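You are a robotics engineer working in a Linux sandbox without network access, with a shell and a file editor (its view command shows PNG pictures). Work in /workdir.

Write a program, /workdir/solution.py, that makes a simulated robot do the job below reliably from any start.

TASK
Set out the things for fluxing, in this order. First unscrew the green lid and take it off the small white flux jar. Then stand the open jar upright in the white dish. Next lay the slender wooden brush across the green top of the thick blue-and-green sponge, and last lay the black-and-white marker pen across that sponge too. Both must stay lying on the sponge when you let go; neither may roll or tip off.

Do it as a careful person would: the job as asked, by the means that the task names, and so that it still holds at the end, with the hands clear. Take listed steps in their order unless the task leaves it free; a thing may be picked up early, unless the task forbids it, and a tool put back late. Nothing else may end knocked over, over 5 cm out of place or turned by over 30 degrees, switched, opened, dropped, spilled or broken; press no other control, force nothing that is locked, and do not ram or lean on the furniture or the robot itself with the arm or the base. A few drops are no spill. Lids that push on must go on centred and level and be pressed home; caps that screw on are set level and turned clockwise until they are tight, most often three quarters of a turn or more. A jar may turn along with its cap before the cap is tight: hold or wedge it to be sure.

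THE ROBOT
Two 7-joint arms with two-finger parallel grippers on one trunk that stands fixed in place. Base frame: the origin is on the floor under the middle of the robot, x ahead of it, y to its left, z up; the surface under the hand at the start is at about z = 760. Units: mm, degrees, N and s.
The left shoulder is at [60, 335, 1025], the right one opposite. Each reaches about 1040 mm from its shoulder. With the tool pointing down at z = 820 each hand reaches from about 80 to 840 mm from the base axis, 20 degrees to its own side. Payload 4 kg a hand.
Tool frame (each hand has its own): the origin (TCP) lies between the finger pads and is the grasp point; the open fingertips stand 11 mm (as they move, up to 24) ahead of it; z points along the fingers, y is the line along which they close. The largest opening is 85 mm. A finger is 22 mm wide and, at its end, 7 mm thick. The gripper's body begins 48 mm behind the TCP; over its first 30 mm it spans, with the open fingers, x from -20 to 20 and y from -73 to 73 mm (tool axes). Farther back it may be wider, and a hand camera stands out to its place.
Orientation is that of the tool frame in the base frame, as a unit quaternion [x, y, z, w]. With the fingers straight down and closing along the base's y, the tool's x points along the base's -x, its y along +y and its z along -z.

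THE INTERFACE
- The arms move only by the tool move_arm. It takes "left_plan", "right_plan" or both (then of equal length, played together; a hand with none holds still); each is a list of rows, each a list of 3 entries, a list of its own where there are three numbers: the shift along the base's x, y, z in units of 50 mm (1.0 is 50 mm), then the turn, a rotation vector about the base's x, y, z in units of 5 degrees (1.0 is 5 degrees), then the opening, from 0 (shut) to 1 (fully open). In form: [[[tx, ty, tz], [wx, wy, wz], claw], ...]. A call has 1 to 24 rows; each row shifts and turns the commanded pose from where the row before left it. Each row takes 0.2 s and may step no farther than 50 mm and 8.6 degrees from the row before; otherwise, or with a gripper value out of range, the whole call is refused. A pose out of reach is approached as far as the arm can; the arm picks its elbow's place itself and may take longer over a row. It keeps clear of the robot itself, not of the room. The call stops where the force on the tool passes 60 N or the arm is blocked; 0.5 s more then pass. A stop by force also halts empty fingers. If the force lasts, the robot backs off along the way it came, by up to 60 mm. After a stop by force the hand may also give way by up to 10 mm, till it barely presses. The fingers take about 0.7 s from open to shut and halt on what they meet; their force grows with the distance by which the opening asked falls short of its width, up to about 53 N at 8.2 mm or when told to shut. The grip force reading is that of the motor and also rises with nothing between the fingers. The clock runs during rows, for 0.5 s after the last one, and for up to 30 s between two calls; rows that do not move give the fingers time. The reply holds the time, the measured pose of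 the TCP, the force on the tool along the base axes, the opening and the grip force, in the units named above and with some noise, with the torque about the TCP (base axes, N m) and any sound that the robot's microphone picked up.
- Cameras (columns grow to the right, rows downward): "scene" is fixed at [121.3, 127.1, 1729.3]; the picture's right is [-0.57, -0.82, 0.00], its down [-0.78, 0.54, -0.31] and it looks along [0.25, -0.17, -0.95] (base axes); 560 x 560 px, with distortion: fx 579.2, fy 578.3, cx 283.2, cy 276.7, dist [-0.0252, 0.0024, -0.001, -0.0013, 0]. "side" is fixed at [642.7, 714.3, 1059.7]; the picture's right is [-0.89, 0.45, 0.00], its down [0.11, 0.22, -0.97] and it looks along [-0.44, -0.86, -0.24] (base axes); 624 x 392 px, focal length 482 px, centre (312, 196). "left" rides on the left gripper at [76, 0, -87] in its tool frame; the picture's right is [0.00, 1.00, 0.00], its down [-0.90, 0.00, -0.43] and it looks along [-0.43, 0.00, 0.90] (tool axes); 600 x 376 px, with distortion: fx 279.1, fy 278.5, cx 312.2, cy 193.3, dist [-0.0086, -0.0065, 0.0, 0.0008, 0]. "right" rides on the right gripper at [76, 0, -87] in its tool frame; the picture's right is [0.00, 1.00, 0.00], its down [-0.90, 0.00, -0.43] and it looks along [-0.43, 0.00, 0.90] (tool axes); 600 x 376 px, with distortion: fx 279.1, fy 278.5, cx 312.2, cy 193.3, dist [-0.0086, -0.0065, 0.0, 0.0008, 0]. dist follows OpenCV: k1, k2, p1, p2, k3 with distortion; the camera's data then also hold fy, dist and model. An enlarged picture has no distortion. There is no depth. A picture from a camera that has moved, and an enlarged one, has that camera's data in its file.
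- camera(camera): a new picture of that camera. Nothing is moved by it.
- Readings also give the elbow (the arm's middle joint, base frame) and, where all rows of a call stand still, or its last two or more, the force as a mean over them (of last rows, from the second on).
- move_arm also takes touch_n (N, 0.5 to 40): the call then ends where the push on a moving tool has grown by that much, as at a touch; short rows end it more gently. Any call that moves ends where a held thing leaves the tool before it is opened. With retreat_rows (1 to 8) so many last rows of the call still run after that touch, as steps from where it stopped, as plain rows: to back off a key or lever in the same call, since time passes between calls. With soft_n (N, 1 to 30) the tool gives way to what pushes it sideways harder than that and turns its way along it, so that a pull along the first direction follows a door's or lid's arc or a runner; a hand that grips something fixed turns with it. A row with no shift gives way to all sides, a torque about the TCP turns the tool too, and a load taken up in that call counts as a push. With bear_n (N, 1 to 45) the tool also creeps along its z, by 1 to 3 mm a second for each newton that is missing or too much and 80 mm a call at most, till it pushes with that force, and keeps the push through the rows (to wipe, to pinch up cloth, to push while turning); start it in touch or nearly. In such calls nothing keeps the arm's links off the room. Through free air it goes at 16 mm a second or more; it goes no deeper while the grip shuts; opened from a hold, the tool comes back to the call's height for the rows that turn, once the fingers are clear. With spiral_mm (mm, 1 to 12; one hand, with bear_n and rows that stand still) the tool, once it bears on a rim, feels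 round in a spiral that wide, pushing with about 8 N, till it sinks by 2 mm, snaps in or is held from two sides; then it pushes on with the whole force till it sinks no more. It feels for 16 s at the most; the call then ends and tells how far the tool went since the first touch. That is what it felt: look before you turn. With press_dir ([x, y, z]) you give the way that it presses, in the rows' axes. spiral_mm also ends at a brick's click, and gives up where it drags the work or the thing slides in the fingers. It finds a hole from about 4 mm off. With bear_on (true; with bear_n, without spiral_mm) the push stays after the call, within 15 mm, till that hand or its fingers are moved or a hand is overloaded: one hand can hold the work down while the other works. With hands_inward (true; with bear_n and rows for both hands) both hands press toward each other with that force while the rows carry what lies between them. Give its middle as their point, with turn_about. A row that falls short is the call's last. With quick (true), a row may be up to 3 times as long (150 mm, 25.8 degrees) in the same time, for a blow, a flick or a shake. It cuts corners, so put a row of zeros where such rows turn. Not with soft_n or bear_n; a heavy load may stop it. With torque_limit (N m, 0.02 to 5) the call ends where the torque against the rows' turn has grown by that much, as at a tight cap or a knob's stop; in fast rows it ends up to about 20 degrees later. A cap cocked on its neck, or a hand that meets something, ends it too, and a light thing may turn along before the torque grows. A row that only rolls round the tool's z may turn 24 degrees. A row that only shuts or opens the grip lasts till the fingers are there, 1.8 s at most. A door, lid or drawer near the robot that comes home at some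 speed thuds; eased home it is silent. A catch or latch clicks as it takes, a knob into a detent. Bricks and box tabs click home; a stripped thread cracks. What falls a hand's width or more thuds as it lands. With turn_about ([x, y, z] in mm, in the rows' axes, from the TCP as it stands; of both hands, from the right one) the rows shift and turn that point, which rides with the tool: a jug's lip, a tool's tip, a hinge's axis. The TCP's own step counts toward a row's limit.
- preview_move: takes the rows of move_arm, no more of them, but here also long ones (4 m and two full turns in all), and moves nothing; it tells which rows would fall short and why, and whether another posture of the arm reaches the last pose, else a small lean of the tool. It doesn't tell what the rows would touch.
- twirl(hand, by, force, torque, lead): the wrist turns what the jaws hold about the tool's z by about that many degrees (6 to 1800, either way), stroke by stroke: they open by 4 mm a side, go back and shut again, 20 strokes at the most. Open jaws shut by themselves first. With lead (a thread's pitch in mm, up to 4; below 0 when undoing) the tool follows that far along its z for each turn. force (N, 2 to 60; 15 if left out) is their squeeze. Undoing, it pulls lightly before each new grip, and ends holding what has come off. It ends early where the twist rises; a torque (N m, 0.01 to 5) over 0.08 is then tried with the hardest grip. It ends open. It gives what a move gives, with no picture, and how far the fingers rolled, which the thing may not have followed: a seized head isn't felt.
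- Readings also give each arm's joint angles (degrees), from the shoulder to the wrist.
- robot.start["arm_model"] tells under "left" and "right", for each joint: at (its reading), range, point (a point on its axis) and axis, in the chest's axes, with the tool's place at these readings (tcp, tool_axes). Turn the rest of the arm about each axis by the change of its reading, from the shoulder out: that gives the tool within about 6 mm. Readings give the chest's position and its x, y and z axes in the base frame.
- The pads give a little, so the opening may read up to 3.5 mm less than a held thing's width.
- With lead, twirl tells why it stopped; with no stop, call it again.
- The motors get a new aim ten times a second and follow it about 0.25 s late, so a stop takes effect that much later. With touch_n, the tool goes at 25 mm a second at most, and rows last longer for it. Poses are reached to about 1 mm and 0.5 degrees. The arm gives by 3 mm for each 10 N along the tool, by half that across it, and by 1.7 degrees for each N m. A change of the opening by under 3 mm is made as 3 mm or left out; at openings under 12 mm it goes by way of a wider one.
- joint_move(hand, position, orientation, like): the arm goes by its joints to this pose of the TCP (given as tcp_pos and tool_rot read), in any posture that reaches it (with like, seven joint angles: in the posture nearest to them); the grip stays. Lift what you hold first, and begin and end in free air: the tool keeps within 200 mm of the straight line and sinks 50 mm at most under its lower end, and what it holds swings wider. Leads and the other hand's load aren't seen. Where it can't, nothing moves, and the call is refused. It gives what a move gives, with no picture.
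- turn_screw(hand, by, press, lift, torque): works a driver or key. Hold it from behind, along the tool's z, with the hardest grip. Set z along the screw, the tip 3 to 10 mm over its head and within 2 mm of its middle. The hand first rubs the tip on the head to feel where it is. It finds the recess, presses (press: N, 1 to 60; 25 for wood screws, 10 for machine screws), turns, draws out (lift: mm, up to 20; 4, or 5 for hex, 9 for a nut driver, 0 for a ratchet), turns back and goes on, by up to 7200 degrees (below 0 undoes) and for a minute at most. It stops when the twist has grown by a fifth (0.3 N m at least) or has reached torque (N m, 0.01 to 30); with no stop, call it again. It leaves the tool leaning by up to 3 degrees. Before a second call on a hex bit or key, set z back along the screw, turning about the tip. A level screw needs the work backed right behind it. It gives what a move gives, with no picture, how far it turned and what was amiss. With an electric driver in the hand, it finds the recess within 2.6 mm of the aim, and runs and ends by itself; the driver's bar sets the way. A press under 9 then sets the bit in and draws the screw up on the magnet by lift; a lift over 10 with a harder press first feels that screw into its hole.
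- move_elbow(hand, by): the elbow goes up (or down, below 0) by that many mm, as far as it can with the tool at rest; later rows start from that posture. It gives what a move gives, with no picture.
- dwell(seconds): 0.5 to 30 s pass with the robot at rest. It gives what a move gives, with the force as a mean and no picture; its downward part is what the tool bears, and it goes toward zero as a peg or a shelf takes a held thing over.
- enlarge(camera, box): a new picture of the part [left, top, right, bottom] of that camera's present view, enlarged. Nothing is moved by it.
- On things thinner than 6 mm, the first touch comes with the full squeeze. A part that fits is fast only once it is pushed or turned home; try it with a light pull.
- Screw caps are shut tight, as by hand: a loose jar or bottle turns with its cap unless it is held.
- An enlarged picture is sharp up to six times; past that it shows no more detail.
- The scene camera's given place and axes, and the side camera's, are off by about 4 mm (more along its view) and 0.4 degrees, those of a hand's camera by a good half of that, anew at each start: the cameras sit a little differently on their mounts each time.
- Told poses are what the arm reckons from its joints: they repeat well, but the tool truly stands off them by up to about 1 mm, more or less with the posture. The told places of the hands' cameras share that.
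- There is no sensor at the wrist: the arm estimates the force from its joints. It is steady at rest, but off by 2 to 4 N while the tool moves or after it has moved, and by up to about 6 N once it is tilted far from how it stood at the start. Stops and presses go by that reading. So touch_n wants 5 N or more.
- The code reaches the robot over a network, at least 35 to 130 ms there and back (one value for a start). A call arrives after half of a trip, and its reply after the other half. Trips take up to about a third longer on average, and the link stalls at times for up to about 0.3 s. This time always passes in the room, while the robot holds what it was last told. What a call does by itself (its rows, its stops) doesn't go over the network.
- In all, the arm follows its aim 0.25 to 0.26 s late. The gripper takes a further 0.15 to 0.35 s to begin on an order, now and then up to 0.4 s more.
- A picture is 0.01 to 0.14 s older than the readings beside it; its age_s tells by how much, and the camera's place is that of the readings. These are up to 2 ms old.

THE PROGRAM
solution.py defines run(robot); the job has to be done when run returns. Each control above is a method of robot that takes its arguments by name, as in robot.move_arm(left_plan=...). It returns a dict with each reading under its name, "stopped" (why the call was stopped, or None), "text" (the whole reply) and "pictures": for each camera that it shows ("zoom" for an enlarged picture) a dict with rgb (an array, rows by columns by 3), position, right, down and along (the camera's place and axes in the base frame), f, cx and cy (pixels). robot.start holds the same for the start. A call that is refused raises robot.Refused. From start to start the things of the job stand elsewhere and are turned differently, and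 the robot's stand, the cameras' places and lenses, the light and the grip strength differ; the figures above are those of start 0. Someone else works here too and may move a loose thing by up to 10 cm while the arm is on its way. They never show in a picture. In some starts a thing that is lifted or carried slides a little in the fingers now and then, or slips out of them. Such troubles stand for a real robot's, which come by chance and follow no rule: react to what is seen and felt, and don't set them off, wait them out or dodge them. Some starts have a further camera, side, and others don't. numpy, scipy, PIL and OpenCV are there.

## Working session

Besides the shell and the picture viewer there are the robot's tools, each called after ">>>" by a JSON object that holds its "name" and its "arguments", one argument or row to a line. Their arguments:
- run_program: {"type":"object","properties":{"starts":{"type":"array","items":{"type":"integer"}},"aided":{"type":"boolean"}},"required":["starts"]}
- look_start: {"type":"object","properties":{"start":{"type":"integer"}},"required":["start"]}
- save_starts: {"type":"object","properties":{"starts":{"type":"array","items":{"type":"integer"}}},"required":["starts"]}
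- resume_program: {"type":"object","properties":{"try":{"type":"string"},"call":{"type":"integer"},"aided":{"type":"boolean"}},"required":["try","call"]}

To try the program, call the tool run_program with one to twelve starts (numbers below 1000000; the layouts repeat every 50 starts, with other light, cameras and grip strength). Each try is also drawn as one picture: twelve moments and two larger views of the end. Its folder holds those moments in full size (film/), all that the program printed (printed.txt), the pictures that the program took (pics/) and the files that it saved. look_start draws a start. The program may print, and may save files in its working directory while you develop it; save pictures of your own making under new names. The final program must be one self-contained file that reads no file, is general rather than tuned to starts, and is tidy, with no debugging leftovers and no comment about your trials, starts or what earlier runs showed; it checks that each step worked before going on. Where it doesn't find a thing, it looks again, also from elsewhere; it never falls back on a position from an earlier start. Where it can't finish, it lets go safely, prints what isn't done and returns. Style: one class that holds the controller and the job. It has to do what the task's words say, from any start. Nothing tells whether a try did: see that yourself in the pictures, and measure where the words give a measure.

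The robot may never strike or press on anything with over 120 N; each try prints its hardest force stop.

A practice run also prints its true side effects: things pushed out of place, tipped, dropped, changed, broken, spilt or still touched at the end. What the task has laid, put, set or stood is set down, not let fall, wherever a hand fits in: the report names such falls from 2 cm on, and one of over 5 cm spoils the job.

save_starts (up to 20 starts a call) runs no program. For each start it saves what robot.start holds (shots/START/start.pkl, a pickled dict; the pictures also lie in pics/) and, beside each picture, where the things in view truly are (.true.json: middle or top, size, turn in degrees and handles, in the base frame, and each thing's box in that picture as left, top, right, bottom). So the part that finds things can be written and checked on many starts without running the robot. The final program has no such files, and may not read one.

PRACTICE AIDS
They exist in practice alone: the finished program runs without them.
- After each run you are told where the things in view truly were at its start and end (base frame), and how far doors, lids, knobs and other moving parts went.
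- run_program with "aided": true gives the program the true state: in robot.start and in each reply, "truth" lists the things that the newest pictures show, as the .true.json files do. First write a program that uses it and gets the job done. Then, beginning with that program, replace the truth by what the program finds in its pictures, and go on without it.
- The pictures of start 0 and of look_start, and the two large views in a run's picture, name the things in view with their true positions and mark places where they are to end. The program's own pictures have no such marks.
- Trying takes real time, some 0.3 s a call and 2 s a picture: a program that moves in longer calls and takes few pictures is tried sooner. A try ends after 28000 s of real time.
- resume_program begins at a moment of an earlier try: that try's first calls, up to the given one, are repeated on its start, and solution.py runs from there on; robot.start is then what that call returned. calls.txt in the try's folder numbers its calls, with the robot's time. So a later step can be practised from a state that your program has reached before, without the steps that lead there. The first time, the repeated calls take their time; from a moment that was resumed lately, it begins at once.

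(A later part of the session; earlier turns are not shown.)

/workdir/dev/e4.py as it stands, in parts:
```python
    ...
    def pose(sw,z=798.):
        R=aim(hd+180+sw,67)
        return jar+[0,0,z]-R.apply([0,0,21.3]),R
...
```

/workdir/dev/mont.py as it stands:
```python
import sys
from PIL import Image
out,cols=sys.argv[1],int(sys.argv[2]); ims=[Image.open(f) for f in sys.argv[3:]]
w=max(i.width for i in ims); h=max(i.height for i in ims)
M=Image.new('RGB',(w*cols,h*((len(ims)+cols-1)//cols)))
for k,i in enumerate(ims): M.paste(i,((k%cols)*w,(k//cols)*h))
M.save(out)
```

>>> {"name": "run_program", "arguments": {
  "starts": [1,2],
  "aided": true
}}

```text
start 1: the program ran to its end; ended at 26 s after 26 calls; force stops 0; side effects: none; picture: runs/007_start1/film.png
truly, at the start (base frame, mm): flux jar middle [350.0, 250.0, 781.0], turned 90.0 degrees; white weighing dish top [470.0, 250.0, 762.0], turned 90.0 degrees; flux brush middle [459.0, 50.0, 766.0], turned 90.0 degrees; bench sponge middle [314.0, -113.0, 776.0]; marker pen middle [304.0, 42.0, 769.0], turned 103.0 degrees; inspection stamp middle [625.0, -120.0, 788.0], turned 100.0 degrees; batch card middle [710.0, -140.0, 760.0], turned 93.0 degrees; clean filter cassette middle [675.0, -250.0, 766.0], turned 90.0 degrees; potentiometer shaft middle [707.0, 380.0, 778.0], turned to 150.0 degrees (shut 0.0, open 300.0); potentiometer shaft middle [721.0, 417.0, 778.0], turned to 150.0 degrees (shut 0.0, open 300.0); potentiometer shaft middle [684.0, 325.0, 778.0], turned to 150.0 degrees (shut 0.0, open 300.0); bagged potentiometer middle [690.0, 357.0, 769.0], turned 5.0 degrees; potentiometer shaft middle [698.0, 341.0, 778.0], turned to 150.0 degrees (shut 0.0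, open 300.0); bagged potentiometer middle [712.0, 398.0, 768.0], turned -70.0 degrees; bagged potentiometer middle [703.0, 381.0, 766.0], turned -3.0 degrees; bagged potentiometer middle [722.0, 442.0, 768.0], turned 30.0 degrees
truly, at the end (base frame, mm): flux jar middle [350.0, 250.0, 781.0], turned 90.0 degrees; white weighing dish top [470.0, 250.0, 762.0], turned 90.0 degrees; flux brush middle [487.0, 4.0, 766.0], turned 92.0 degrees; bench sponge middle [314.0, -113.0, 776.0]; marker pen middle [304.0, 42.0, 769.0], turned 103.0 degrees; flux jar lid middle [350.0, 250.0, 800.0], turned 90.0 degrees; weighing dish middle [470.0, 250.0, 770.0], turned 90.0 degrees; potentiometer shaft middle [684.0, 325.0, 778.0], turned to 150.0 degrees (shut 0.0, open 300.0); bagged potentiometer middle [690.0, 357.0, 769.0], turned 5.0 degrees; potentiometer shaft middle [698.0, 341.0, 778.0], turned to 150.0 degrees (shut 0.0, open 300.0); bagged potentiometer middle [703.0, 381.0, 766.0], turned -3.0 degrees; bagged potentiometer middle [688.0, 325.0, 766.0], turned 178.0 degrees; bagged potentiometer middle [712.0, 398.0, 768.0], turned -70.0 degrees; ink pad middle [710.0, -385.0, 765.0], turned -180.0 degrees; bagged potentiometer middle [701.0, 342.0, 766.0], turned -161.0 degrees; bagged potentiometer middle [718.0, 419.0, 766.0], turned -37.0 degrees
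truly, parts that move: potentiometer shaft turns from 0 (shut) to 300 (open) degrees: 150 at the start, 150 to 150 on the way, 150 at the end; potentiometer shaft turns from 0 (shut) to 300 (open) degrees: 150 at the start, 150 to 150 on the way, 150 at the end; potentiometer shaft turns from 0 (shut) to 300 (open) degrees: 150 at the start, 150 to 150 on the way, 150 at the end; potentiometer shaft turns from 0 (shut) to 300 (open) degrees: 150 at the start, 150 to 150 on the way, 150 at the end; potentiometer shaft turns from 0 (shut) to 300 (open) degrees: 150 at the start, 150 to 150 on the way, 150 at the end; potentiometer shaft turns from 0 (shut) to 300 (open) degrees: 150 at the start, 150 to 150 on the way, 150 at the end; potentiometer shaft turns from 0 (shut) to 300 (open) degrees: 150 at the start, 150 to 150 on the way, 150 at the end; potentiometer shaft turns from 0 (shut) to 300 (open) degrees: 150 at the start, 150 to 150 on the way, 150 at the end

start 2: the program ran to its end; ended at 28 s after 26 calls; force stops 0; side effects: none; picture: runs/007_start2/film.png
truly, at the start (base frame, mm): flux jar middle [350.0, 200.0, 781.0], turned 90.0 degrees; white weighing dish top [470.0, 200.0, 762.0], turned 90.0 degrees; flux brush middle [459.0, 0.0, 766.0], turned 90.0 degrees; bench sponge middle [390.0, -418.0, 776.0]; marker pen middle [333.0, -128.0, 769.0], turned -115.0 degrees; flux jar lid middle [350.0, 200.0, 800.0], turned 90.0 degrees; weighing dish middle [470.0, 200.0, 770.0], turned 90.0 degrees; inspection stamp middle [625.0, -170.0, 788.0], turned 100.0 degrees; potentiometer shaft middle [667.0, 133.0, 780.0], turned to 150.0 degrees (shut 0.0, open 300.0); potentiometer shaft middle [672.0, 148.0, 780.0],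 turned to 150.0 degrees (shut 0.0, open 300.0); wired potentiometer middle [671.0, 132.0, 769.0], turned 165.0 degrees; potentiometer shaft middle [683.0, 160.0, 780.0], turned to 150.0 degrees (shut 0.0, open 300.0); wired potentiometer middle [675.0, 147.0, 769.0], turned 158.0 degrees; clean filter cassette middle [675.0, -300.0, 766.0], turned 90.0 degrees; wired potentiometer middle [686.0, 158.0, 769.0], turned 151.0 degrees; potentiometer shaft middle [698.0, 170.0, 780.0], turned to 150.0 degrees (shut 0.0, open 300.0)
truly, at the end (base frame, mm): flux jar middle [350.0, 200.0, 781.0], turned 90.0 degrees; white weighing dish top [470.0, 200.0, 762.0], turned 90.0 degrees; flux brush middle [459.0, 0.0, 766.0], turned 90.0 degrees; bench sponge middle [390.0, -418.0, 776.0]; marker pen middle [333.0, -128.0, 769.0], turned -115.0 degrees; flux jar lid middle [350.0, 200.0, 800.0], turned 90.0 degrees; weighing dish middle [470.0, 200.0, 770.0], turned 90.0 degrees; ink pad middle [710.0, -435.0, 765.0], turned -180.0 degrees; extractor fan middle [689.0, 670.0, 860.0], turned to -0.0 degrees (shut 0.0, open 360.0); clean filter cassette middle [675.0, -300.0, 766.0], turned 90.0 degrees; potentiometer shaft middle [707.0, 331.0, 778.0], turned to 150.0 degrees (shut 0.0, open 300.0); bagged potentiometer middle [690.0, 307.0, 769.0], turned 5.0 degrees; potentiometer shaft middle [721.0, 367.0, 778.0], turned to 150.0 degrees (shut 0.0, open 300.0); potentiometer shaft middle [684.0, 275.0, 778.0], turned to 150.0 degrees (shut 0.0, open 300.0); bagged potentiometer middle [722.0, 392.0, 768.0], turned 30.0 degrees; bagged potentiometer middle [703.0, 331.0, 766.0], turned -3.0 degrees
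truly, parts that move: potentiometer shaft turns from 0 (shut) to 300 (open) degrees: 150 at the start, 150 to 150 on the way, 150 at the end; potentiometer shaft turns from 0 (shut) to 300 (open) degrees: 150 at the start, 150 to 150 on the way, 150 at the end; potentiometer shaft turns from 0 (shut) to 300 (open) degrees: 150 at the start, 150 to 150 on the way, 150 at the end; potentiometer shaft turns from 0 (shut) to 300 (open) degrees: 150 at the start, 150 to 150 on the way, 150 at the end; potentiometer shaft turns from 0 (shut) to 300 (open) degrees: 150 at the start, 150 to 150 on the way, 150 at the end; lead wire turns from 0 (shut) to 100 (open) degrees: -0.1 at the start, -0.1 to -0.1 on the way, -0.1 at the end; lead wire turns from 0 (shut) to 100 (open) degrees: 0.1 at the start, 0.1 to 0.1 on the way, 0.1 at the end; potentiometer shaft turns from 0 (shut) to 300 (open) degrees: 150 at the start, 150 to 150 on the way, 150 at the end
```

```bash
cd /workdir/runs/007_start1; cat printed.txt; python3 - <<'E'
import pickle
for d in pickle.load(open('data.pkl','rb')): print(d['tag'],d['cam'],d['t'],d['truth']['flux brush']['centre'],d['read']['right_tcp_pos'])
E
python3 /workdir/dev/mont.py /workdir/pics/a.png 3 $(ls pics/*_left.png pics/*_right.png | grep -v 000_ | head -9)
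```

```text
survey scene 2.6 [459.0, 50.0, 766.0] [389.8, -290.1, 1109.3]
survey left 2.6 [459.0, 50.0, 766.0] [389.8, -290.1, 1109.3]
survey right 2.6 [459.0, 50.0, 766.0] [389.8, -290.1, 1109.3]
jar left 5.3 [459.0, 50.0, 766.0] [389.8, -289.7, 1109.6]
dish left 6.1 [459.0, 50.0, 766.0] [389.8, -289.7, 1109.5]
brush right 11.4 [459.0, 50.0, 766.0] [459.9, 49.9, 869.1]
brush_low right 12.6 [487.0, 4.0, 766.0] [458.7, 49.4, 812.4]
marker right 15.3 [487.0, 4.0, 766.0] [303.9, 42.5, 870.2]
marker_low right 16.4 [487.0, 4.0, 766.0] [303.8, 42.0, 811.0]
sponge right 20.0 [487.0, 4.0, 766.0] [314.4, -112.0, 899.0]
sponge_low right 21.1 [487.0, 4.0, 766.0] [314.2, -112.8, 839.5]
parked scene 26.2 [487.0, 4.0, 766.0] [400.5, -448.5, 999.9]
```

View /workdir/pics/a.png

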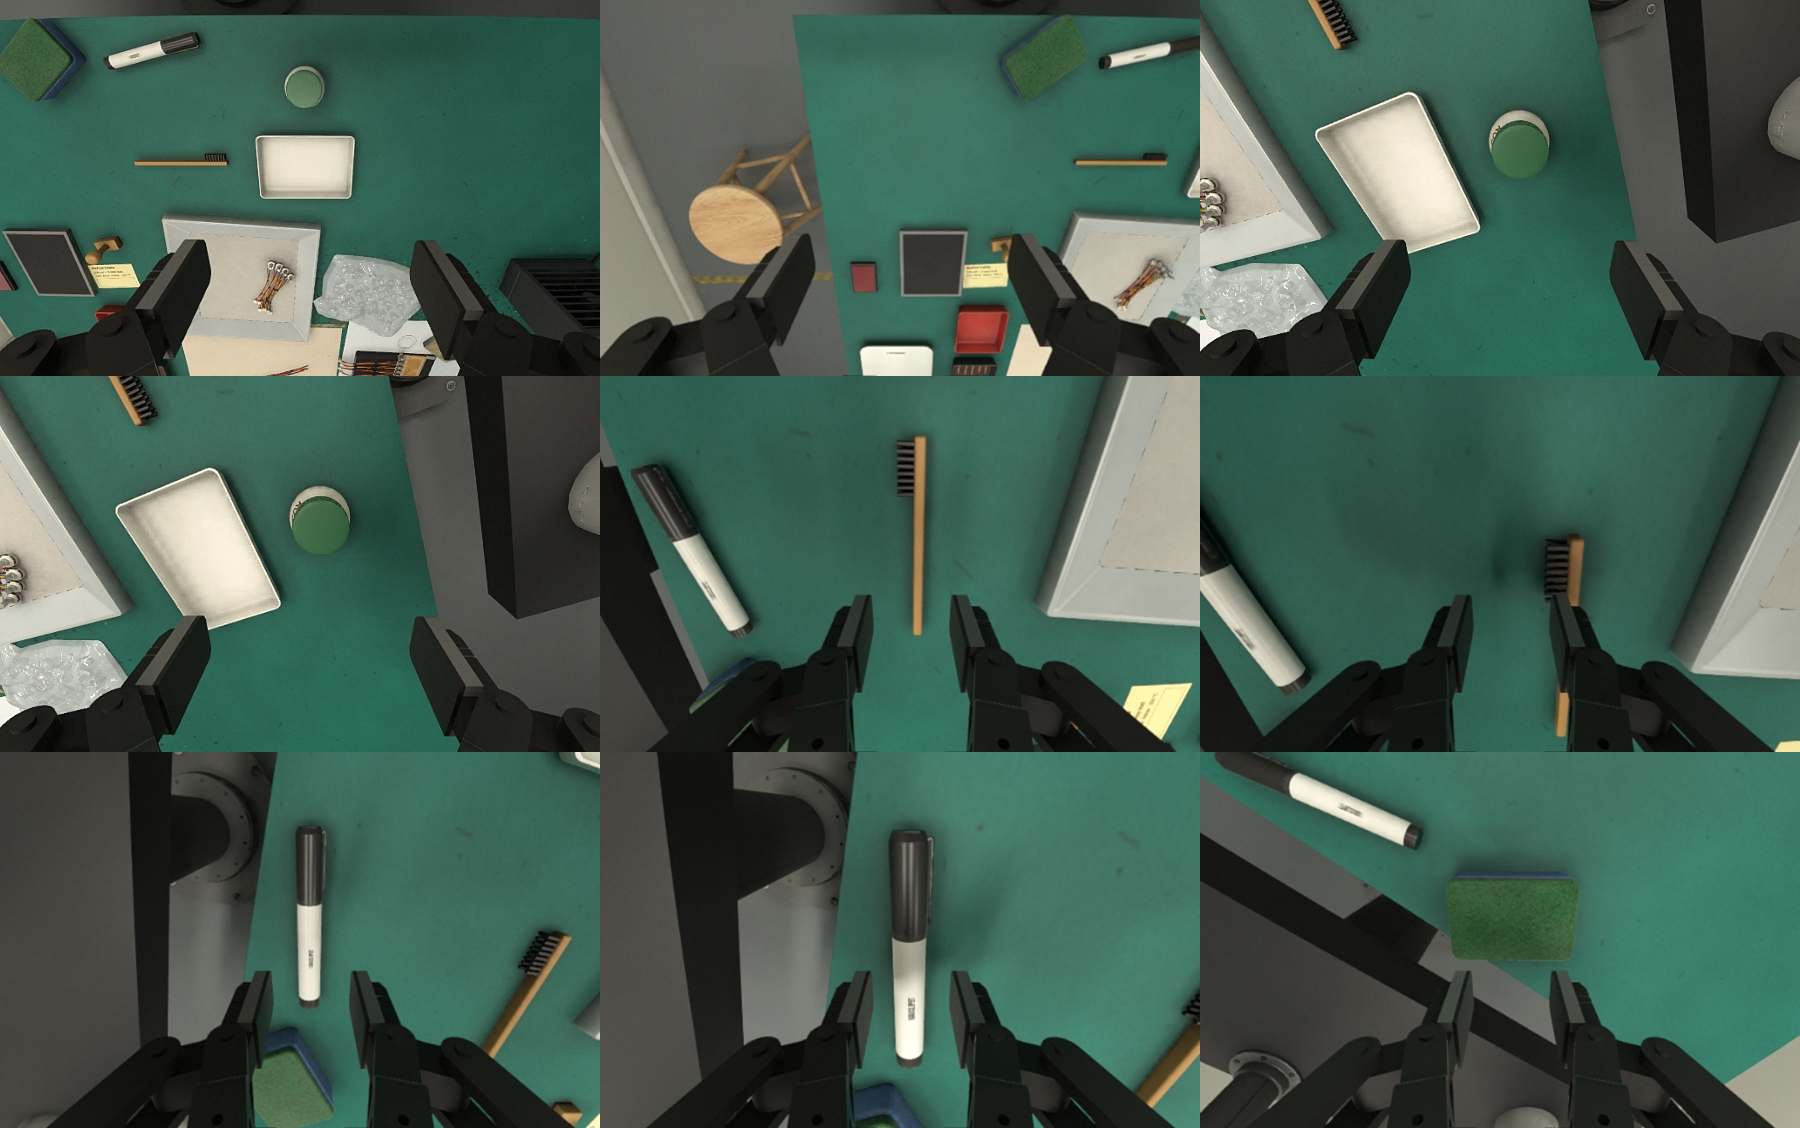

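```bash
cd /workdir/runs; python3 - <<'E'
import pickle, numpy as np
from scipy.spatial.transform import Rotation as Rot
for s in (1,2):
  for d in pickle.load(open(f'007_start{s}/data.pkl','rb')):
    if d['cam']=='scene': continue
    h=d['cam']; r=d['read']; x=Rot.from_quat(r[h+'_tool_rot']).apply([-1,0,0])
    print(d['tag'],h,r[h+'_tcp_pos'],round(np.degrees(np.arctan2(x[1],x[0]))),r[h+'_joint angles'],[v for k,v in r.items() if 'allow' in k], d['truth']['flux jar']['centre'])
E
cat 007_start1/calls.txt | head -12
```

```text
survey left [389.7, 260.9, 1110.6] 0 [87.6, 11.4, 91.8, 93.1, -11.4, 87.2, -175.3] [[360.0, -50.0], [340.0, 0.0]] [350.0, 250.0, 781.0]
survey right [389.8, -290.1, 1109.3] 0 [-21.1, 3.8, -29.6, 91.5, 1.7, 85.1, 171.3] [[360.0, -50.0], [340.0, 0.0]] [350.0, 250.0, 781.0]
jar left [358.8, 252.6, 945.7] 70 [59.9, 77.0, 132.9, 120.1, -53.5, 117.5, -175.5] [[360.0, 0.0]] [350.0, 250.0, 781.0]
dish left [359.6, 253.2, 945.5] 70 [59.7, 76.9, 132.6, 120.0, -53.6, 117.4, -175.5] [[360.0, 0.0]] [350.0, 250.0, 781.0]
brush right [459.9, 49.9, 869.1] -90 [45.2, 41.9, 3.1, 78.6, -2.4, 59.7, 48.5] [[260.0, -170.0]] [350.0, 250.0, 781.0]
brush_low right [458.7, 49.4, 812.4] -90 [44.8, 46.1, 2.4, 82.1, -2.2, 51.9, 48.6] [[260.0, -170.0]] [350.0, 250.0, 781.0]
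marker right [303.9, 42.5, 870.2] -77 [55.6, 30.0, -1.4, 101.8, 1.0, 48.0, 45.4] [[240.0, -190.0]] [350.0, 250.0, 781.0]
marker_low right [303.8, 42.0, 811.0] -77 [55.4, 36.1, -1.7, 104.9, 1.5, 39.1, 45.0] [[250.0, -190.0]] [350.0, 250.0, 781.0]
sponge right [314.4, -112.0, 899.0] -143 [52.8, 15.6, 15.3, 119.6, -5.8, 45.7, 3.0] [[250.0, -260.0]] [350.0, 250.0, 781.0]
sponge_low right [314.2, -112.8, 839.5] -143 [51.9, 23.1, 15.1, 124.3, -10.7, 34.0, 7.8] [[240.0, -250.0]] [350.0, 250.0, 781.0]
survey left [389.4, 260.0, 1110.7] 0 [-13.7, 4.4, -27.6, 90.6, 2.0, 85.5, 166.1] [[10.0, -340.0], [340.0, -60.0]] [350.0, 200.0, 781.0]
survey right [390.0, -290.1, 1109.9] 0 [-56.9, 27.8, -97.7, 90.6, 27.7, 93.0, 139.9] [[10.0, -340.0], [340.0, -60.0]] [350.0, 200.0, 781.0]
jar left [350.6, 200.0, 898.8] 90 [6.3, 15.3, -21.1, 121.2, 7.5, 45.1, 57.9] [[190.0, -330.0]] [350.0, 200.0, 781.0]
dish left [470.3, 199.8, 920.4] 90 [4.1, 25.6, -18.9, 100.0, 9.8, 56.0, 63.3] [[170.0, -310.0]] [350.0, 200.0, 781.0]
brush right [459.4, 0.3, 869.5] -90 [17.7, 44.3, -38.6, 85.3, 30.0, 61.1, 26.9] [[270.0, -170.0]] [350.0, 200.0, 781.0]
brush_low right [459.1, 0.3, 812.8] -90 [18.2, 49.0, -37.0, 88.6, 33.8, 53.9, 24.2] [[270.0, -170.0]] [350.0, 200.0, 781.0]
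marker right [332.4, -128.2, 869.1] -115 [7.3, 24.1, -37.9, 120.7, 22.4, 41.6, 5.0] [[280.0, -220.0]] [350.0, 200.0, 781.0]
marker_low right [333.4, -127.5, 812.7] -115 [13.7, 31.5, -30.9, 123.2, 29.7, 33.3, -1.1] [[270.0, -220.0]] [350.0, 200.0, 781.0]
sponge right [391.0, -419.6, 899.8] -23 [-61.5, 31.7, -65.8, 116.4, 35.9, 55.5, 133.5] [[360.0, -80.0]] [350.0, 200.0, 781.0]
sponge_low right [389.3, -416.3, 840.1] -24 [-55.2, 36.8, -57.4, 121.7, 44.4, 45.9, 125.9] [[360.0, -80.0]] [350.0, 200.0, 781.0]
1 2.6 s move_arm
2 2.7 s camera
3 2.7 s camera
4 2.7 s camera
5 5.3 s move_arm
6 5.3 s camera
7 6.1 s move_arm
8 6.1 s camera
9 8.4 s move_arm
10 11.4 s move_arm
11 11.5 s camera
12 12.6 s move_arm
```

```bash
cd /workdir && cat > dev/data.py <<'E'
import pickle, json, glob, numpy as np
def shots(rng=range(20),cams=('scene','left','right')):
    for s in rng:
        st=pickle.load(open(f'/workdir/shots/{s}/start.pkl','rb')); T={}
        for f in glob.glob(f'/workdir/shots/{s}/pics/*.true.json'):
            for t in json.load(open(f))['things']: T.setdefault(t['name'],t)
        j=T['flux jar']['centre']
        T.setdefault('flux jar lid',{'centre':[j[0],j[1],800],'yaw':90}); T.setdefault('weighing dish',{'centre':[j[0]+120,j[1],770],'yaw':90})
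        for c in cams:
            yield dict(tag=f's{s}',cam=c,pic=st['pictures'][c],truth=T,read=st)
def proj(p,X):
    d=np.array(X,float)-p['position']; z=d@p['along']; x=d@p['right']/z; y=d@p['down']/z
    k=p.get('dist',[0]*5); r=x*x+y*y; g=1+k[0]*r+k[1]*r*r
    return p['cx']+p['f']*x*g,p['cy']+p.get('fy',p['f'])*y*g
E
python3 - <<'E'
import sys; sys.path.insert(0,'dev')
from data import *
np.set_printoptions(precision=2,suppress=True,linewidth=200)
for d in shots(cams=('left',)):
    print(d['tag'],d['read']['left_joint angles'],d['read']['right_joint angles'],[round(d['read']['pictures'][c]['f']) for c in('scene','left','right')],d['read']['pictures']['left']['rgb'].shape)
rows=[]
for d in shots():
    p=d['pic']; im=p['rgb'].astype(float); T=d['truth']
    L=np.log(im+4); m=(L[...,1]-L[...,0]>0.4)&(abs(L[...,1]-L[...,2])<0.45)&(im[...,1]>30); b=np.median(im[m],0)
    r=dict(bench=b)
    for n,k,z in(('lid','flux jar lid',806),('sponge','bench sponge',792),('dish','weighing dish',762)):
        u,v=proj(p,[*T[k]['centre'][:2],z]); u,v=int(u),int(v)
        if 3<u<im.shape[1]-3 and 3<v<(235 if d['cam']!='scene' else 556): r[n]=np.median(im[v-3:v+4,u-3:u+4].reshape(-1,3),0)
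    rows.append(r)
for n in('bench','lid','sponge','dish'):
    A=np.array([r[n] for r in rows if n in r]); Bn=np.array([r['bench'] for r in rows if n in r])
    ok=(A[:,1]>A[:,0]*1.15) if n!='dish' else A[:,0]>Bn[:,1]
    A,Bn=A[ok],Bn[ok]
    q=lambda x:np.percentile(x,[0,5,50,95,100])
    print(n,len(A),'G',q(A[:,1]),'G/bG',q(A[:,1]/Bn[:,1]),'\n   lG/R',q(np.log(A[:,1]/A[:,0])),'lG/B',q(np.log(A[:,1]/A[:,2])),'\n   d lG/R',q(np.log(A[:,1]/A[:,0])-np.log(Bn[:,1]/Bn[:,0])),'d lG/B',q(np.log(A[:,1]/A[:,2])-np.log(Bn[:,1]/Bn[:,2])))
E
```

```text
s0 [-0.6, 17.9, -36.1, 83.7, 10.5, 81.9, 144.3] [-35.9, 31.5, -75.5, 82.2, 30.4, 89.2, 142.4] [579, 279, 279] (376, 600, 3)
s1 [7.5, 27.3, 33.7, 78.5, -15.0, 78.6, -153.8] [10.0, 35.8, -29.6, 72.1, 17.3, 76.4, 141.0] [536, 279, 279] (376, 600, 3)
s2 [7.7, 22.1, -31.4, 84.6, 11.6, 76.7, 140.2] [-42.8, 36.3, -84.4, 89.3, 36.3, 87.2, 137.7] [444, 279, 279] (376, 600, 3)
s3 [-7.7, 26.0, -36.4, 81.7, 15.5, 77.2, 150.6] [-17.6, 30.1, -52.3, 83.9, 23.9, 77.7, 144.0] [616, 279, 279] (376, 600, 3)
s4 [-8.8, 26.4, -35.3, 87.5, 15.9, 71.1, 151.1] [-30.7, 39.6, -61.3, 80.6, 34.6, 79.7, 149.2] [655, 279, 279] (376, 600, 3)
s5 [-7.3, 22.5, -29.7, 85.4, 11.3, 75.1, 156.6] [-14.0, 30.9, -49.6, 83.2, 23.7, 76.8, 143.1] [480, 279, 279] (376, 600, 3)
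s6 [-16.7, 27.9, -45.5, 89.0, 20.4, 71.8, 148.0] [1.1, 34.3, -39.4, 74.3, 21.5, 78.7, 140.5] [594, 279, 279] (376, 600, 3)
s7 [-19.9, 23.8, -46.9, 83.1, 17.4, 80.5, 152.5] [-7.4, 33.1, -45.0, 81.5, 23.6, 75.0, 141.0] [728, 279, 279] (376, 600, 3)
s8 [11.2, 21.6, -27.9, 80.0, 10.1, 80.9, 140.9] [-44.4, 34.5, -84.5, 87.8, 34.3, 88.7, 140.1] [447, 279, 279] (376, 600, 3)
s9 [-25.8, 32.4, -45.0, 82.0, 23.1, 75.1, 159.3] [-17.2, 19.6, -55.2, 88.2, 16.2, 80.6, 140.9] [550, 279, 279] (376, 600, 3)
s10 [-30.6, 22.5, -57.2, 81.7, 18.9, 86.0, 154.0] [-12.7, 30.5, -50.8, 77.1, 23.3, 83.1, 143.2] [581, 279, 279] (376, 600, 3)
s11 [-5.0, 30.0, -39.6, 78.9, 18.9, 77.7, 145.2] [-30.8, 34.6, -68.9, 90.1, 32.8, 78.1, 138.4] [689, 279, 279] (376, 600, 3)
s12 [-3.7, 18.4, -21.1, 81.6, 6.6, 81.0, 162.5] [-24.2, 32.8, -60.1, 88.8, 29.1, 75.3, 140.5] [459, 279, 279] (376, 600, 3)
s13 [11.0, 17.3, -22.5, 79.5, 6.6, 84.5, 146.6] [31.8, 30.6, 62.8, 85.7, -27.3, 80.3, -147.6] [470, 279, 279] (376, 600, 3)
s14 [-1.6, 21.9, -43.5, 81.5, 15.0, 82.5, 138.3] [-40.4, 34.8, -81.6, 87.0, 34.5, 87.6, 139.0] [458, 279, 279] (376, 600, 3)
s15 [-41.5, 26.4, -71.5, 87.3, 25.3, 84.1, 149.3] [40.0, 18.0, -5.3, 82.3, 1.7, 79.8, 134.7] [735, 279, 279] (376, 600, 3)
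s16 [17.2, 22.5, -21.9, 77.7, 8.3, 81.4, 141.1] [-34.4, 35.3, -77.1, 85.5, 34.5, 86.2, 137.5] [735, 279, 279] (376, 600, 3)
s17 [-15.6, 20.9, -37.1, 85.9, 12.8, 77.5, 157.7] [-9.6, 18.4, -47.1, 83.6, 13.5, 83.8, 142.7] [714, 279, 279] (376, 600, 3)
s18 [-10.2, 21.9, -30.1, 90.2, 11.4, 71.0, 158.1] [-9.9, 33.4, -46.7, 84.3, 24.8, 72.9, 140.6] [510, 279, 279] (376, 600, 3)
s19 [-3.0, 18.8, -21.0, 80.3, 6.7, 82.1, 162.0] [-15.7, 32.1, -50.3, 87.4, 25.4, 72.4, 142.0] [629, 279, 279] (376, 600, 3)
bench 60 G [ 68.    76.9   92.5  121.05 127.  ] G/bG [1. 1. 1. 1. 1.] 
   lG/R [0.61 0.65 0.73 0.8  0.86] lG/B [0.01 0.04 0.1  0.16 0.17] 
   d lG/R [0. 0. 0. 0. 0.] d lG/B [0. 0. 0. 0. 0.]
lid 36 G [ 75.   78.  102.5 138.5 157. ] G/bG [0.93 0.96 1.13 1.3  1.44] 
   lG/R [0.29 0.35 0.48 0.67 0.69] lG/B [0.17 0.21 0.29 0.37 0.43] 
   d lG/R [-0.48 -0.4  -0.22 -0.05 -0.03] d lG/B [0.08 0.11 0.21 0.27 0.3 ]
sponge 35 G [ 63.   65.7  83.  103.9 109. ] G/bG [0.71 0.74 0.86 0.92 1.03] 
   lG/R [0.42 0.53 0.59 0.66 0.66] lG/B [0.28 0.37 0.43 0.52 0.54] 
   d lG/R [-0.37 -0.19 -0.11 -0.06 -0.03] d lG/B [0.22 0.32 0.35 0.38 0.38]
dish 44 G [101.  181.3 216.  253.1 255. ] G/bG [1.29 2.06 2.37 2.55 2.7 ] 
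   lG/R [-0.06 -0.03  0.    0.04  0.06] lG/B [-0.03  0.    0.03  0.09  0.11] 
   d lG/R [-0.82 -0.78 -0.73 -0.66 -0.61] d lG/B [-0.1  -0.08 -0.05 -0.04 -0.03]
```

```bash
cd /workdir && cat > dev/p0_head.py <<'E'
"""Open the flux jar, stand it in the dish, and lay the brush and the marker across the sponge.

Lengths are in mm and angles in degrees, in the robot's base frame. A hand's orientation is
given as a heading (the side on which its camera rides) and a pitch (90 points straight down).
A thing's pose is [x, y, z, yaw, tilt], where z is the level that it rests on.
"""
from types import SimpleNamespace

import cv2
import numpy as np
from scipy.ndimage import map_coordinates
from scipy.optimize import minimize
from scipy.spatial.transform import Rotation

BENCH = 760.0
SPONGE_TOP = BENCH + 32.0

# The part by which each thing is recognised: its colour, and its shape as a stack of rounded
# rectangles (height, half length, half width, corner radius) centred `at` along the thing.
THINGS = {
    "shut jar": dict(colour="green", at=0.0, stack=[(29, 23.5, 23.5, 23.5), (46, 23.5, 23.5, 23.5)]),
    "open jar": dict(colour="white", at=0.0, stack=[(4, 28, 28, 28), (13, 28, 28, 28), (43, 21, 21, 21)]),
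    "lid": dict(colour="green", at=0.0, stack=[(0, 23.5, 23.5, 23.5), (12, 23.5, 23.5, 23.5)]),
    "dish": dict(colour="white", at=0.0, stack=[(1, 71, 48.5, 7), (20, 75, 52.5, 8)]),
    "sponge": dict(colour="green", at=0.0, stack=[(24, 45, 30, 6), (32, 45, 30, 6)]),
    "brush": dict(colour="wood", at=0.0, stack=[(1, 75, 3.2, 1), (12, 75, 3.2, 1)]),
    "marker": dict(colour="white", at=-20.5, stack=[(3, 39, 5.8, 1), (9, 39, 8.3, 1), (15, 39, 5.8, 1)]),
}
CELL = 2.5
GRID = np.stack(np.meshgrid(np.arange(130.0, 850.0, CELL), np.arange(-720.0, 620.0, CELL), indexing="ij"), -1)


class FluxingJob:
    """Controller, vision and job."""

E
cat > dev/p2_vision.py <<'E'
    # ------------------------------------------------------------------ vision

    @staticmethod
    def read_colours(picture):
        """Turns a picture into maps (0 to 1) of the colours that matter, judged against the bench mat."""
        image = cv2.GaussianBlur(picture["rgb"].astype(np.float32), (0, 0), 0.7) + 1.0
        r, g, b = np.moveaxis(image, 2, 0)
        mat = (g > 1.5 * r) & (g < 1.35 * b) & (b < 1.2 * g) & (g > 30)
        level = np.median(g[mat]) if mat.sum() > 500 else np.median(g)
        if mat.sum() > 500:
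            b = b * np.median(g[mat] / b[mat]) / 1.105

        def ramp(value, low, high):
            return np.clip((value - low) / (high - low), 0.0, 1.0)

        cool, yellow = (g - r) / (g + 0.1 * level), (g - b) / (g + 0.1 * level)
        green = ramp(yellow - 0.2 * cool, 0.02, 0.13) * ramp(cool, 0.06, 0.16)
        maps = dict(
            green=green,
            bench=ramp(cool, 0.15, 0.32) * ramp(yellow, -0.15, -0.03) * (1.0 - green),
            white=ramp(np.minimum(r, b) / level, 0.85, 1.6) * ramp(cool, 0.28, 0.16),
            wood=ramp((r - b) / level, -0.05, 0.6) * ramp(yellow, 0.12, 0.26),
            black=ramp(cool, 0.32, 0.15) * ramp(np.maximum(r, g) / level, 1.1, 0.6))
        return SimpleNamespace(picture=picture, maps=maps, sums={k: m.cumsum(1, float) for k, m in maps.items()})

    @staticmethod
    def project(view, points):
        """Pixels of points in the base frame."""
        p = view.picture
        rays = points - p["position"]
        depth = np.maximum(rays @ p["along"], 1.0)
        x, y = np.clip(rays @ p["right"] / depth, -1.5, 1.5), np.clip(rays @ p["down"] / depth, -1.5, 1.5)
        k1, k2, p1, p2, k3 = p.get("dist", np.zeros(5))
        r2 = x * x + y * y
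        scale = 1.0 + r2 * (k1 + r2 * (k2 + r2 * k3))
        x, y = (x * scale + 2 * p1 * x * y + p2 * (r2 + 2 * x * x),
                y * scale + 2 * p2 * x * y + p1 * (r2 + 2 * y * y))
        return np.stack([p["cx"] - 0.5 + p["f"] * x, p["cy"] - 0.5 + p.get("fy", p["f"]) * y], -1)

    def plan_view(self, view, colour, height):
        """A colour map as it falls on GRID in a level plane."""
        pixels = self.project(view, np.dstack([GRID, np.full(GRID.shape[:2], height)]))
        return cv2.remap(view.maps[colour].astype(np.float32), pixels.astype(np.float32), None, cv2.INTER_LINEAR)

    @staticmethod
    def solid(stack, at=0.0, aside=0.0, grow=0.0):
        """Corner points of a stack of rounded rectangles, in the thing's own axes."""
        angles = np.radians(np.arange(7.5, 360.0, 15.0))
        ring = np.column_stack([np.cos(angles), np.sin(angles)])
        return np.vstack([np.column_stack([np.sign(ring) * [length - radius, width - radius] + [at, aside]
                                           + ring * (radius + grow), np.full(len(ring), height)])
                          for height, length, width, radius in stack])

    @staticmethod
    def placed(points, pose):
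        """Points of a thing in the base frame."""
        yaw, tilt = np.radians(pose[3:5])
        along = np.array([np.cos(yaw) * np.cos(tilt), np.sin(yaw) * np.cos(tilt), np.sin(tilt)])
        across = np.array([-np.sin(yaw), np.cos(yaw), 0.0])
        up = np.array([-np.cos(yaw) * np.sin(tilt), -np.sin(yaw) * np.sin(tilt), np.cos(tilt)])
        return pose[:3] + points @ np.array([along, across, up])

    def tally(self, view, points, pose, *colours):
        """Area of a solid's silhouette and the amount of each colour in it, summed along its outline."""
        pixels = self.project(view, self.placed(points, pose))
        hull = pixels[cv2.convexHull(pixels.astype(np.float32), returnPoints=False)[:, 0]]
        edges = np.roll(hull, -1, 0) - hull
        pieces = np.ceil(np.linalg.norm(edges, axis=1) / 1.5 + 1e-9).astype(int)
        steps = np.repeat(edges / pieces[:, None], pieces, 0)
        u, v = (hull[0] + steps.cumsum(0) - steps / 2).T
        rise = steps[:, 1] * np.sign(u @ steps[:, 1])
        seen = rise * ((v > -0.5) & (v < view.picture["rgb"].shape[0] - 0.5))
        return np.array([max(u @ rise, 1e-6)] + [
            map_coordinates(view.sums[c], [v, u - 0.5], order=1, mode="nearest") @ seen for c in colours])

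    def share(self, view, points, pose, colour):
        area, amount = self.tally(view, points, pose, colour)
        return amount / area

    def fit(self, view, name, guess, moves=None):
        """Shifts a thing's silhouette from a guess onto its colour; `moves` spans the poses allowed."""
        thing = THINGS[name]
        points = self.solid(thing["stack"], thing["at"])
        if moves is None:
            moves = np.eye(5)[[0, 1] if self.is_round(name) else [0, 1, 3]]

        def misfit(shift):
            area, own, bench = self.tally(view, points, guess + shift @ moves, thing["colour"], "bench")
            return 0.3 * area + 0.7 * bench - 1.3 * own

        shift = np.zeros(len(moves))
        for reach in (4.0, 1.0):
            simplex = np.vstack([shift, shift + reach * np.eye(len(moves))])
            shift = minimize(misfit, shift, method="Nelder-Mead",
                             options=dict(initial_simplex=simplex, xatol=0.1, fatol=np.inf, maxfev=150)).x
        return self.judge(view, name, guess + shift @ moves)

    def judge(self, view, name, pose):
        """How well a thing shows at a pose: its colour should fill its outline and end there."""
        thing = THINGS[name]
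        inner, edge, outer = (self.tally(view, self.solid(thing["stack"], thing["at"], grow=grow), pose,
                                         thing["colour"], "bench") for grow in (0.0, 3.0, 10.0))
        cover, bare = inner[1:] / inner[0]
        spill, clear = (outer - edge)[1:] / max(outer[0] - edge[0], 1e-6)
        return SimpleNamespace(pose=pose, score=cover - spill - 0.5 * bare, bare=bare, clear=clear)

    @staticmethod
    def is_round(name):
        _, length, width, _ = THINGS[name]["stack"][-1]
        return length == width

    def dark_end_first(self, view, name, pose):
        """Turns the pose of the marker or brush so that its yaw points to the cap or the bristles."""
        middle = self.placed(np.array([THINGS[name]["at"], 0.0, 0.0]), pose)
        other = np.array([*(2 * middle - pose[:3]), pose[3] + 180.0, -pose[4]])
        if name == "marker":
            patches = [(1.0, 46, 0, 6), (-0.5, 46, 19, 5), (-0.5, 46, -19, 5)]
        else:
            patches = [(1.0, 55, 9, 5), (1.0, 55, -9, 5), (-1.0, 55, 25, 5), (-1.0, 55, -25, 5)]

        def darkness(candidate):
            return sum(weight * self.share(view, self.solid([(9, 16, half, 1)], at, aside), candidate, "black")
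                       for weight, at, aside, half in patches)

        return max((pose, other), key=darkness)

    def search(self, view, name, level=BENCH):
        """The likeliest places of a thing anywhere in a view, the best first."""
        thing = THINGS[name]
        height, length, width, radius = max(thing["stack"], key=lambda layer: (layer[2], layer[0]))
        plan = self.plan_view(view, thing["colour"], level + height)
        span = np.arange(-36, 37) * CELL
        offsets = np.stack(np.meshgrid(span, span, indexing="ij"), -1)
        yaws = [0.0] if self.is_round(name) else np.arange(0.0, 180.0, 6.0)
        responses = []
        for yaw in yaws:
            local = np.abs(np.dstack([offsets @ self.unit(yaw)[:2], offsets @ self.unit(yaw + 90)[:2]]))
            corner = local - [length - radius, width - radius]
            outside = np.linalg.norm(np.maximum(corner, 0), axis=2) - radius
            body, ring = outside < 1.5, (outside > 6) & (outside < 14)
            kernel = (body / body.sum() - ring / ring.sum()).astype(np.float32)
            responses.append(cv2.filter2D(plan, -1, kernel, borderType=cv2.BORDER_CONSTANT))
        response, turn = np.max(responses, 0), np.argmax(responses, 0)
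        found = []
        while len(found) < 4 and response.max() > 0.2:
            cell = np.unravel_index(response.argmax(), response.shape)
            yaw = yaws[turn[cell]]
            guess = np.array([*(GRID[cell] - thing["at"] * self.unit(yaw)[:2]), level, yaw, 0.0])
            found.append(self.identify(view, name, guess))
            response[np.linalg.norm(GRID - GRID[cell], axis=2) < 45] = 0
        return sorted(found, key=lambda sight: -sight.score)

    def identify(self, view, name, guess):
        """Fits a thing near a guess and finds which way round it lies."""
        sight = self.fit(view, name, guess)
        if name in ("marker", "brush"):
            sight.pose = self.dark_end_first(view, name, sight.pose)
        return sight

    @staticmethod
    def unit(heading):
        return np.array([np.cos(np.radians(heading)), np.sin(np.radians(heading)), 0.0])

E
cat > dev/t1.py <<'E'
import sys,time; sys.path.insert(0,'/workdir/dev')
from data import *
exec(open('/workdir/dev/p0_head.py').read()+open('/workdir/dev/p2_vision.py').read())
J=FluxingJob()
N={'shut jar':'flux jar','dish':'weighing dish','sponge':'bench sponge','brush':'flux brush','marker':'marker pen'}
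def true(T,n):
    t=T[N[n]]; c=np.array(t['centre'][:2],float); yaw=t.get('yaw',0)
    if n=='sponge':
        k=np.array(t['corners'])[:,:2]; e=max([k[1]-k[0],k[2]-k[1]],key=np.linalg.norm); yaw=np.degrees(np.arctan2(e[1],e[0]))
    if n=='brush': c=c+5.8*J.unit(yaw-90)[:2]
    return c,yaw
if __name__=='__main__':
    D=list(shots())
    for s in(1,2): D+=pickle.load(open(f'/workdir/runs/007_start{s}/data.pkl','rb'))
    R={n:[] for n in N}; t0=time.time()
    for i,d in enumerate(D):
        v=J.read_colours(d['pic'])
        for n in N:
            c,yaw=true(d['truth'],n)
            for f in J.search(v,n):
                e=f.pose[:2]-c; m=360 if n in('brush','marker') else 180
                R[n].append((i,d['tag'],d['cam'],e,(f.pose[3]-yaw+m/2)%m-m/2,f.score,f.clear,f.pose))
    print('time per view',(time.time()-t0)/len(D))
    pickle.dump(R,open('/workdir/dev/R.pkl','wb'))
    np.set_printoptions(precision=2,suppress=True,linewidth=200)
    for n in N:
        good=[r for r in R[n] if np.linalg.norm(r[3])<(45 if n=='marker' else 25)]; bad=sorted([r for r in R[n] if np.linalg.norm(r[3])>=(45 if n=='marker' else 25)],key=lambda r:-r[5])
        print(n,len(good),'score',np.percentile([r[5] for r in good],[0,10,25,50,100]),'clear',np.percentile([r[6] for r in good],[0,10,50]))
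        for cam in('scene','hand'):
            g=[r for r in good if (r[2]=='scene')==(cam=='scene') and r[5]>0.55]
            E=np.array([r[3] for r in g]); print('   ',cam,len(g),'mean',E.mean(0),'sd',E.std(0),'max',abs(E).max(0),'yaw',np.percentile([abs(r[4]) for r in g],[50,90,100]))
        print('    false',[(r[1],r[2],r[3].round().tolist(),round(float(r[5]),2),round(float(r[6]),2)) for r in bad[:6]])
E
python3 dev/t1.py
```

```text
time per view 1.1400552108174278
shut jar 49 score [0.46 0.81 0.93 0.95 0.99] clear [0.29 0.57 0.61]
    scene 24 mean [0.57 0.98] sd [4.78 4.81] max [12.04 12.07] yaw [90. 90. 90.]
    hand 24 mean [-0.4   1.22] sd [1.88 2.09] max [4.41 4.62] yaw [90. 90. 90.]
    false [('s6', 'right', [-26.0, -451.0], 0.68, 0.44), ('s10', 'right', [42.0, -164.0], 0.67, 0.23), ('s10', 'right', [40.0, -164.0], 0.66, 0.45), ('s7', 'left', [22.0, -311.0], 0.64, 0.1), ('s16', 'left', [147.0, -482.0], 0.59, 0.21), ('s17', 'left', [116.0, -317.0], 0.58, 0.04)]
dish 62 score [0.3  0.7  0.94 0.96 0.99] clear [0.27 0.71 0.98]
    scene 25 mean [1.4  0.24] sd [5.1 5.7] max [14.65 13.35] yaw [0.2  0.34 0.45]
    hand 33 mean [0.07 0.6 ] sd [1.84 1.89] max [6.09 4.67] yaw [0.26 0.6  1.27]
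    false [('jar', 'left', [265.0, 82.0], 0.69, 0.29), ('dish', 'left', [266.0, 82.0], 0.68, 0.28), ('dish', 'left', [266.0, 82.0], 0.68, 0.28), ('jar', 'left', [265.0, 82.0], 0.67, 0.28), ('s11', 'left', [168.0, -53.0], 0.67, 0.21), ('dish', 'left', [164.0, -51.0], 0.67, 0.16)]
sponge 147 score [0.21 0.78 0.91 0.96 1.  ] clear [0.08 0.45 0.74]
    scene 67 mean [ 1.19 -2.5 ] sd [4.56 5.2 ] max [12.81 16.63] yaw [0.46 2.   2.8 ]
    hand 70 mean [-1.1  -0.27] sd [2.7  2.29] max [5.8  4.45] yaw [0.43 1.08 1.73]
    false [('s15', 'left', [-36.0, 359.0], 0.3, 0.57), ('s17', 'right', [-135.0, 372.0], 0.3, 0.32), ('dish', 'left', [-48.0, 629.0], 0.3, 0.99), ('s15', 'right', [-7.0, 353.0], 0.29, 1.0), ('s2', 'scene', [-39.0, 616.0], 0.27, 1.0), ('parked', 'scene', [-39.0, 614.0], 0.27, 1.0)]
brush 224 score [0.16 0.63 0.7  0.78 0.98] clear [0.16 0.82 0.89]
    scene 71 mean [ 0.43 -0.15] sd [4.97 5.11] max [13.19 13.93] yaw [0.14 0.45 0.87]
    hand 136 mean [-0.03  0.62] sd [2.12 2.15] max [6.27 5.49] yaw [  0.23   0.43 179.62]
    false [('s0', 'right', [252.0, -644.0], 0.71, 0.0), ('s17', 'right', [232.0, -576.0], 0.65, 0.07), ('s16', 'right', [236.0, -571.0], 0.65, 0.08), ('s9', 'right', [213.0, -606.0], 0.63, 0.0), ('s14', 'right', [233.0, -631.0], 0.63, 0.0), ('s13', 'right', [246.0, -646.0], 0.63, 0.0)]
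marker 69 score [0.71 0.82 0.91 0.94 1.05] clear [0.45 0.7  0.86]
    scene 24 mean [1.53 0.41] sd [5.13 5.95] max [12.68 14.22] yaw [0.39 0.66 1.56]
    hand 45 mean [-0.95 -0.51] sd [5.89 3.6 ] max [37.36 14.85] yaw [  0.27   0.51 179.95]
    false [('s7', 'scene', [248.0, 11.0], 1.06, 0.16), ('survey', 'scene', [553.0, 435.0], 0.91, -0.0), ('s9', 'scene', [-161.0, 574.0], 0.87, -0.0), ('s9', 'scene', [451.0, 188.0], 0.82, 0.0), ('s0', 'right', [42.0, 331.0], 0.73, 0.15), ('s16', 'scene', [-156.0, -371.0], 0.72, 0.0)]
```

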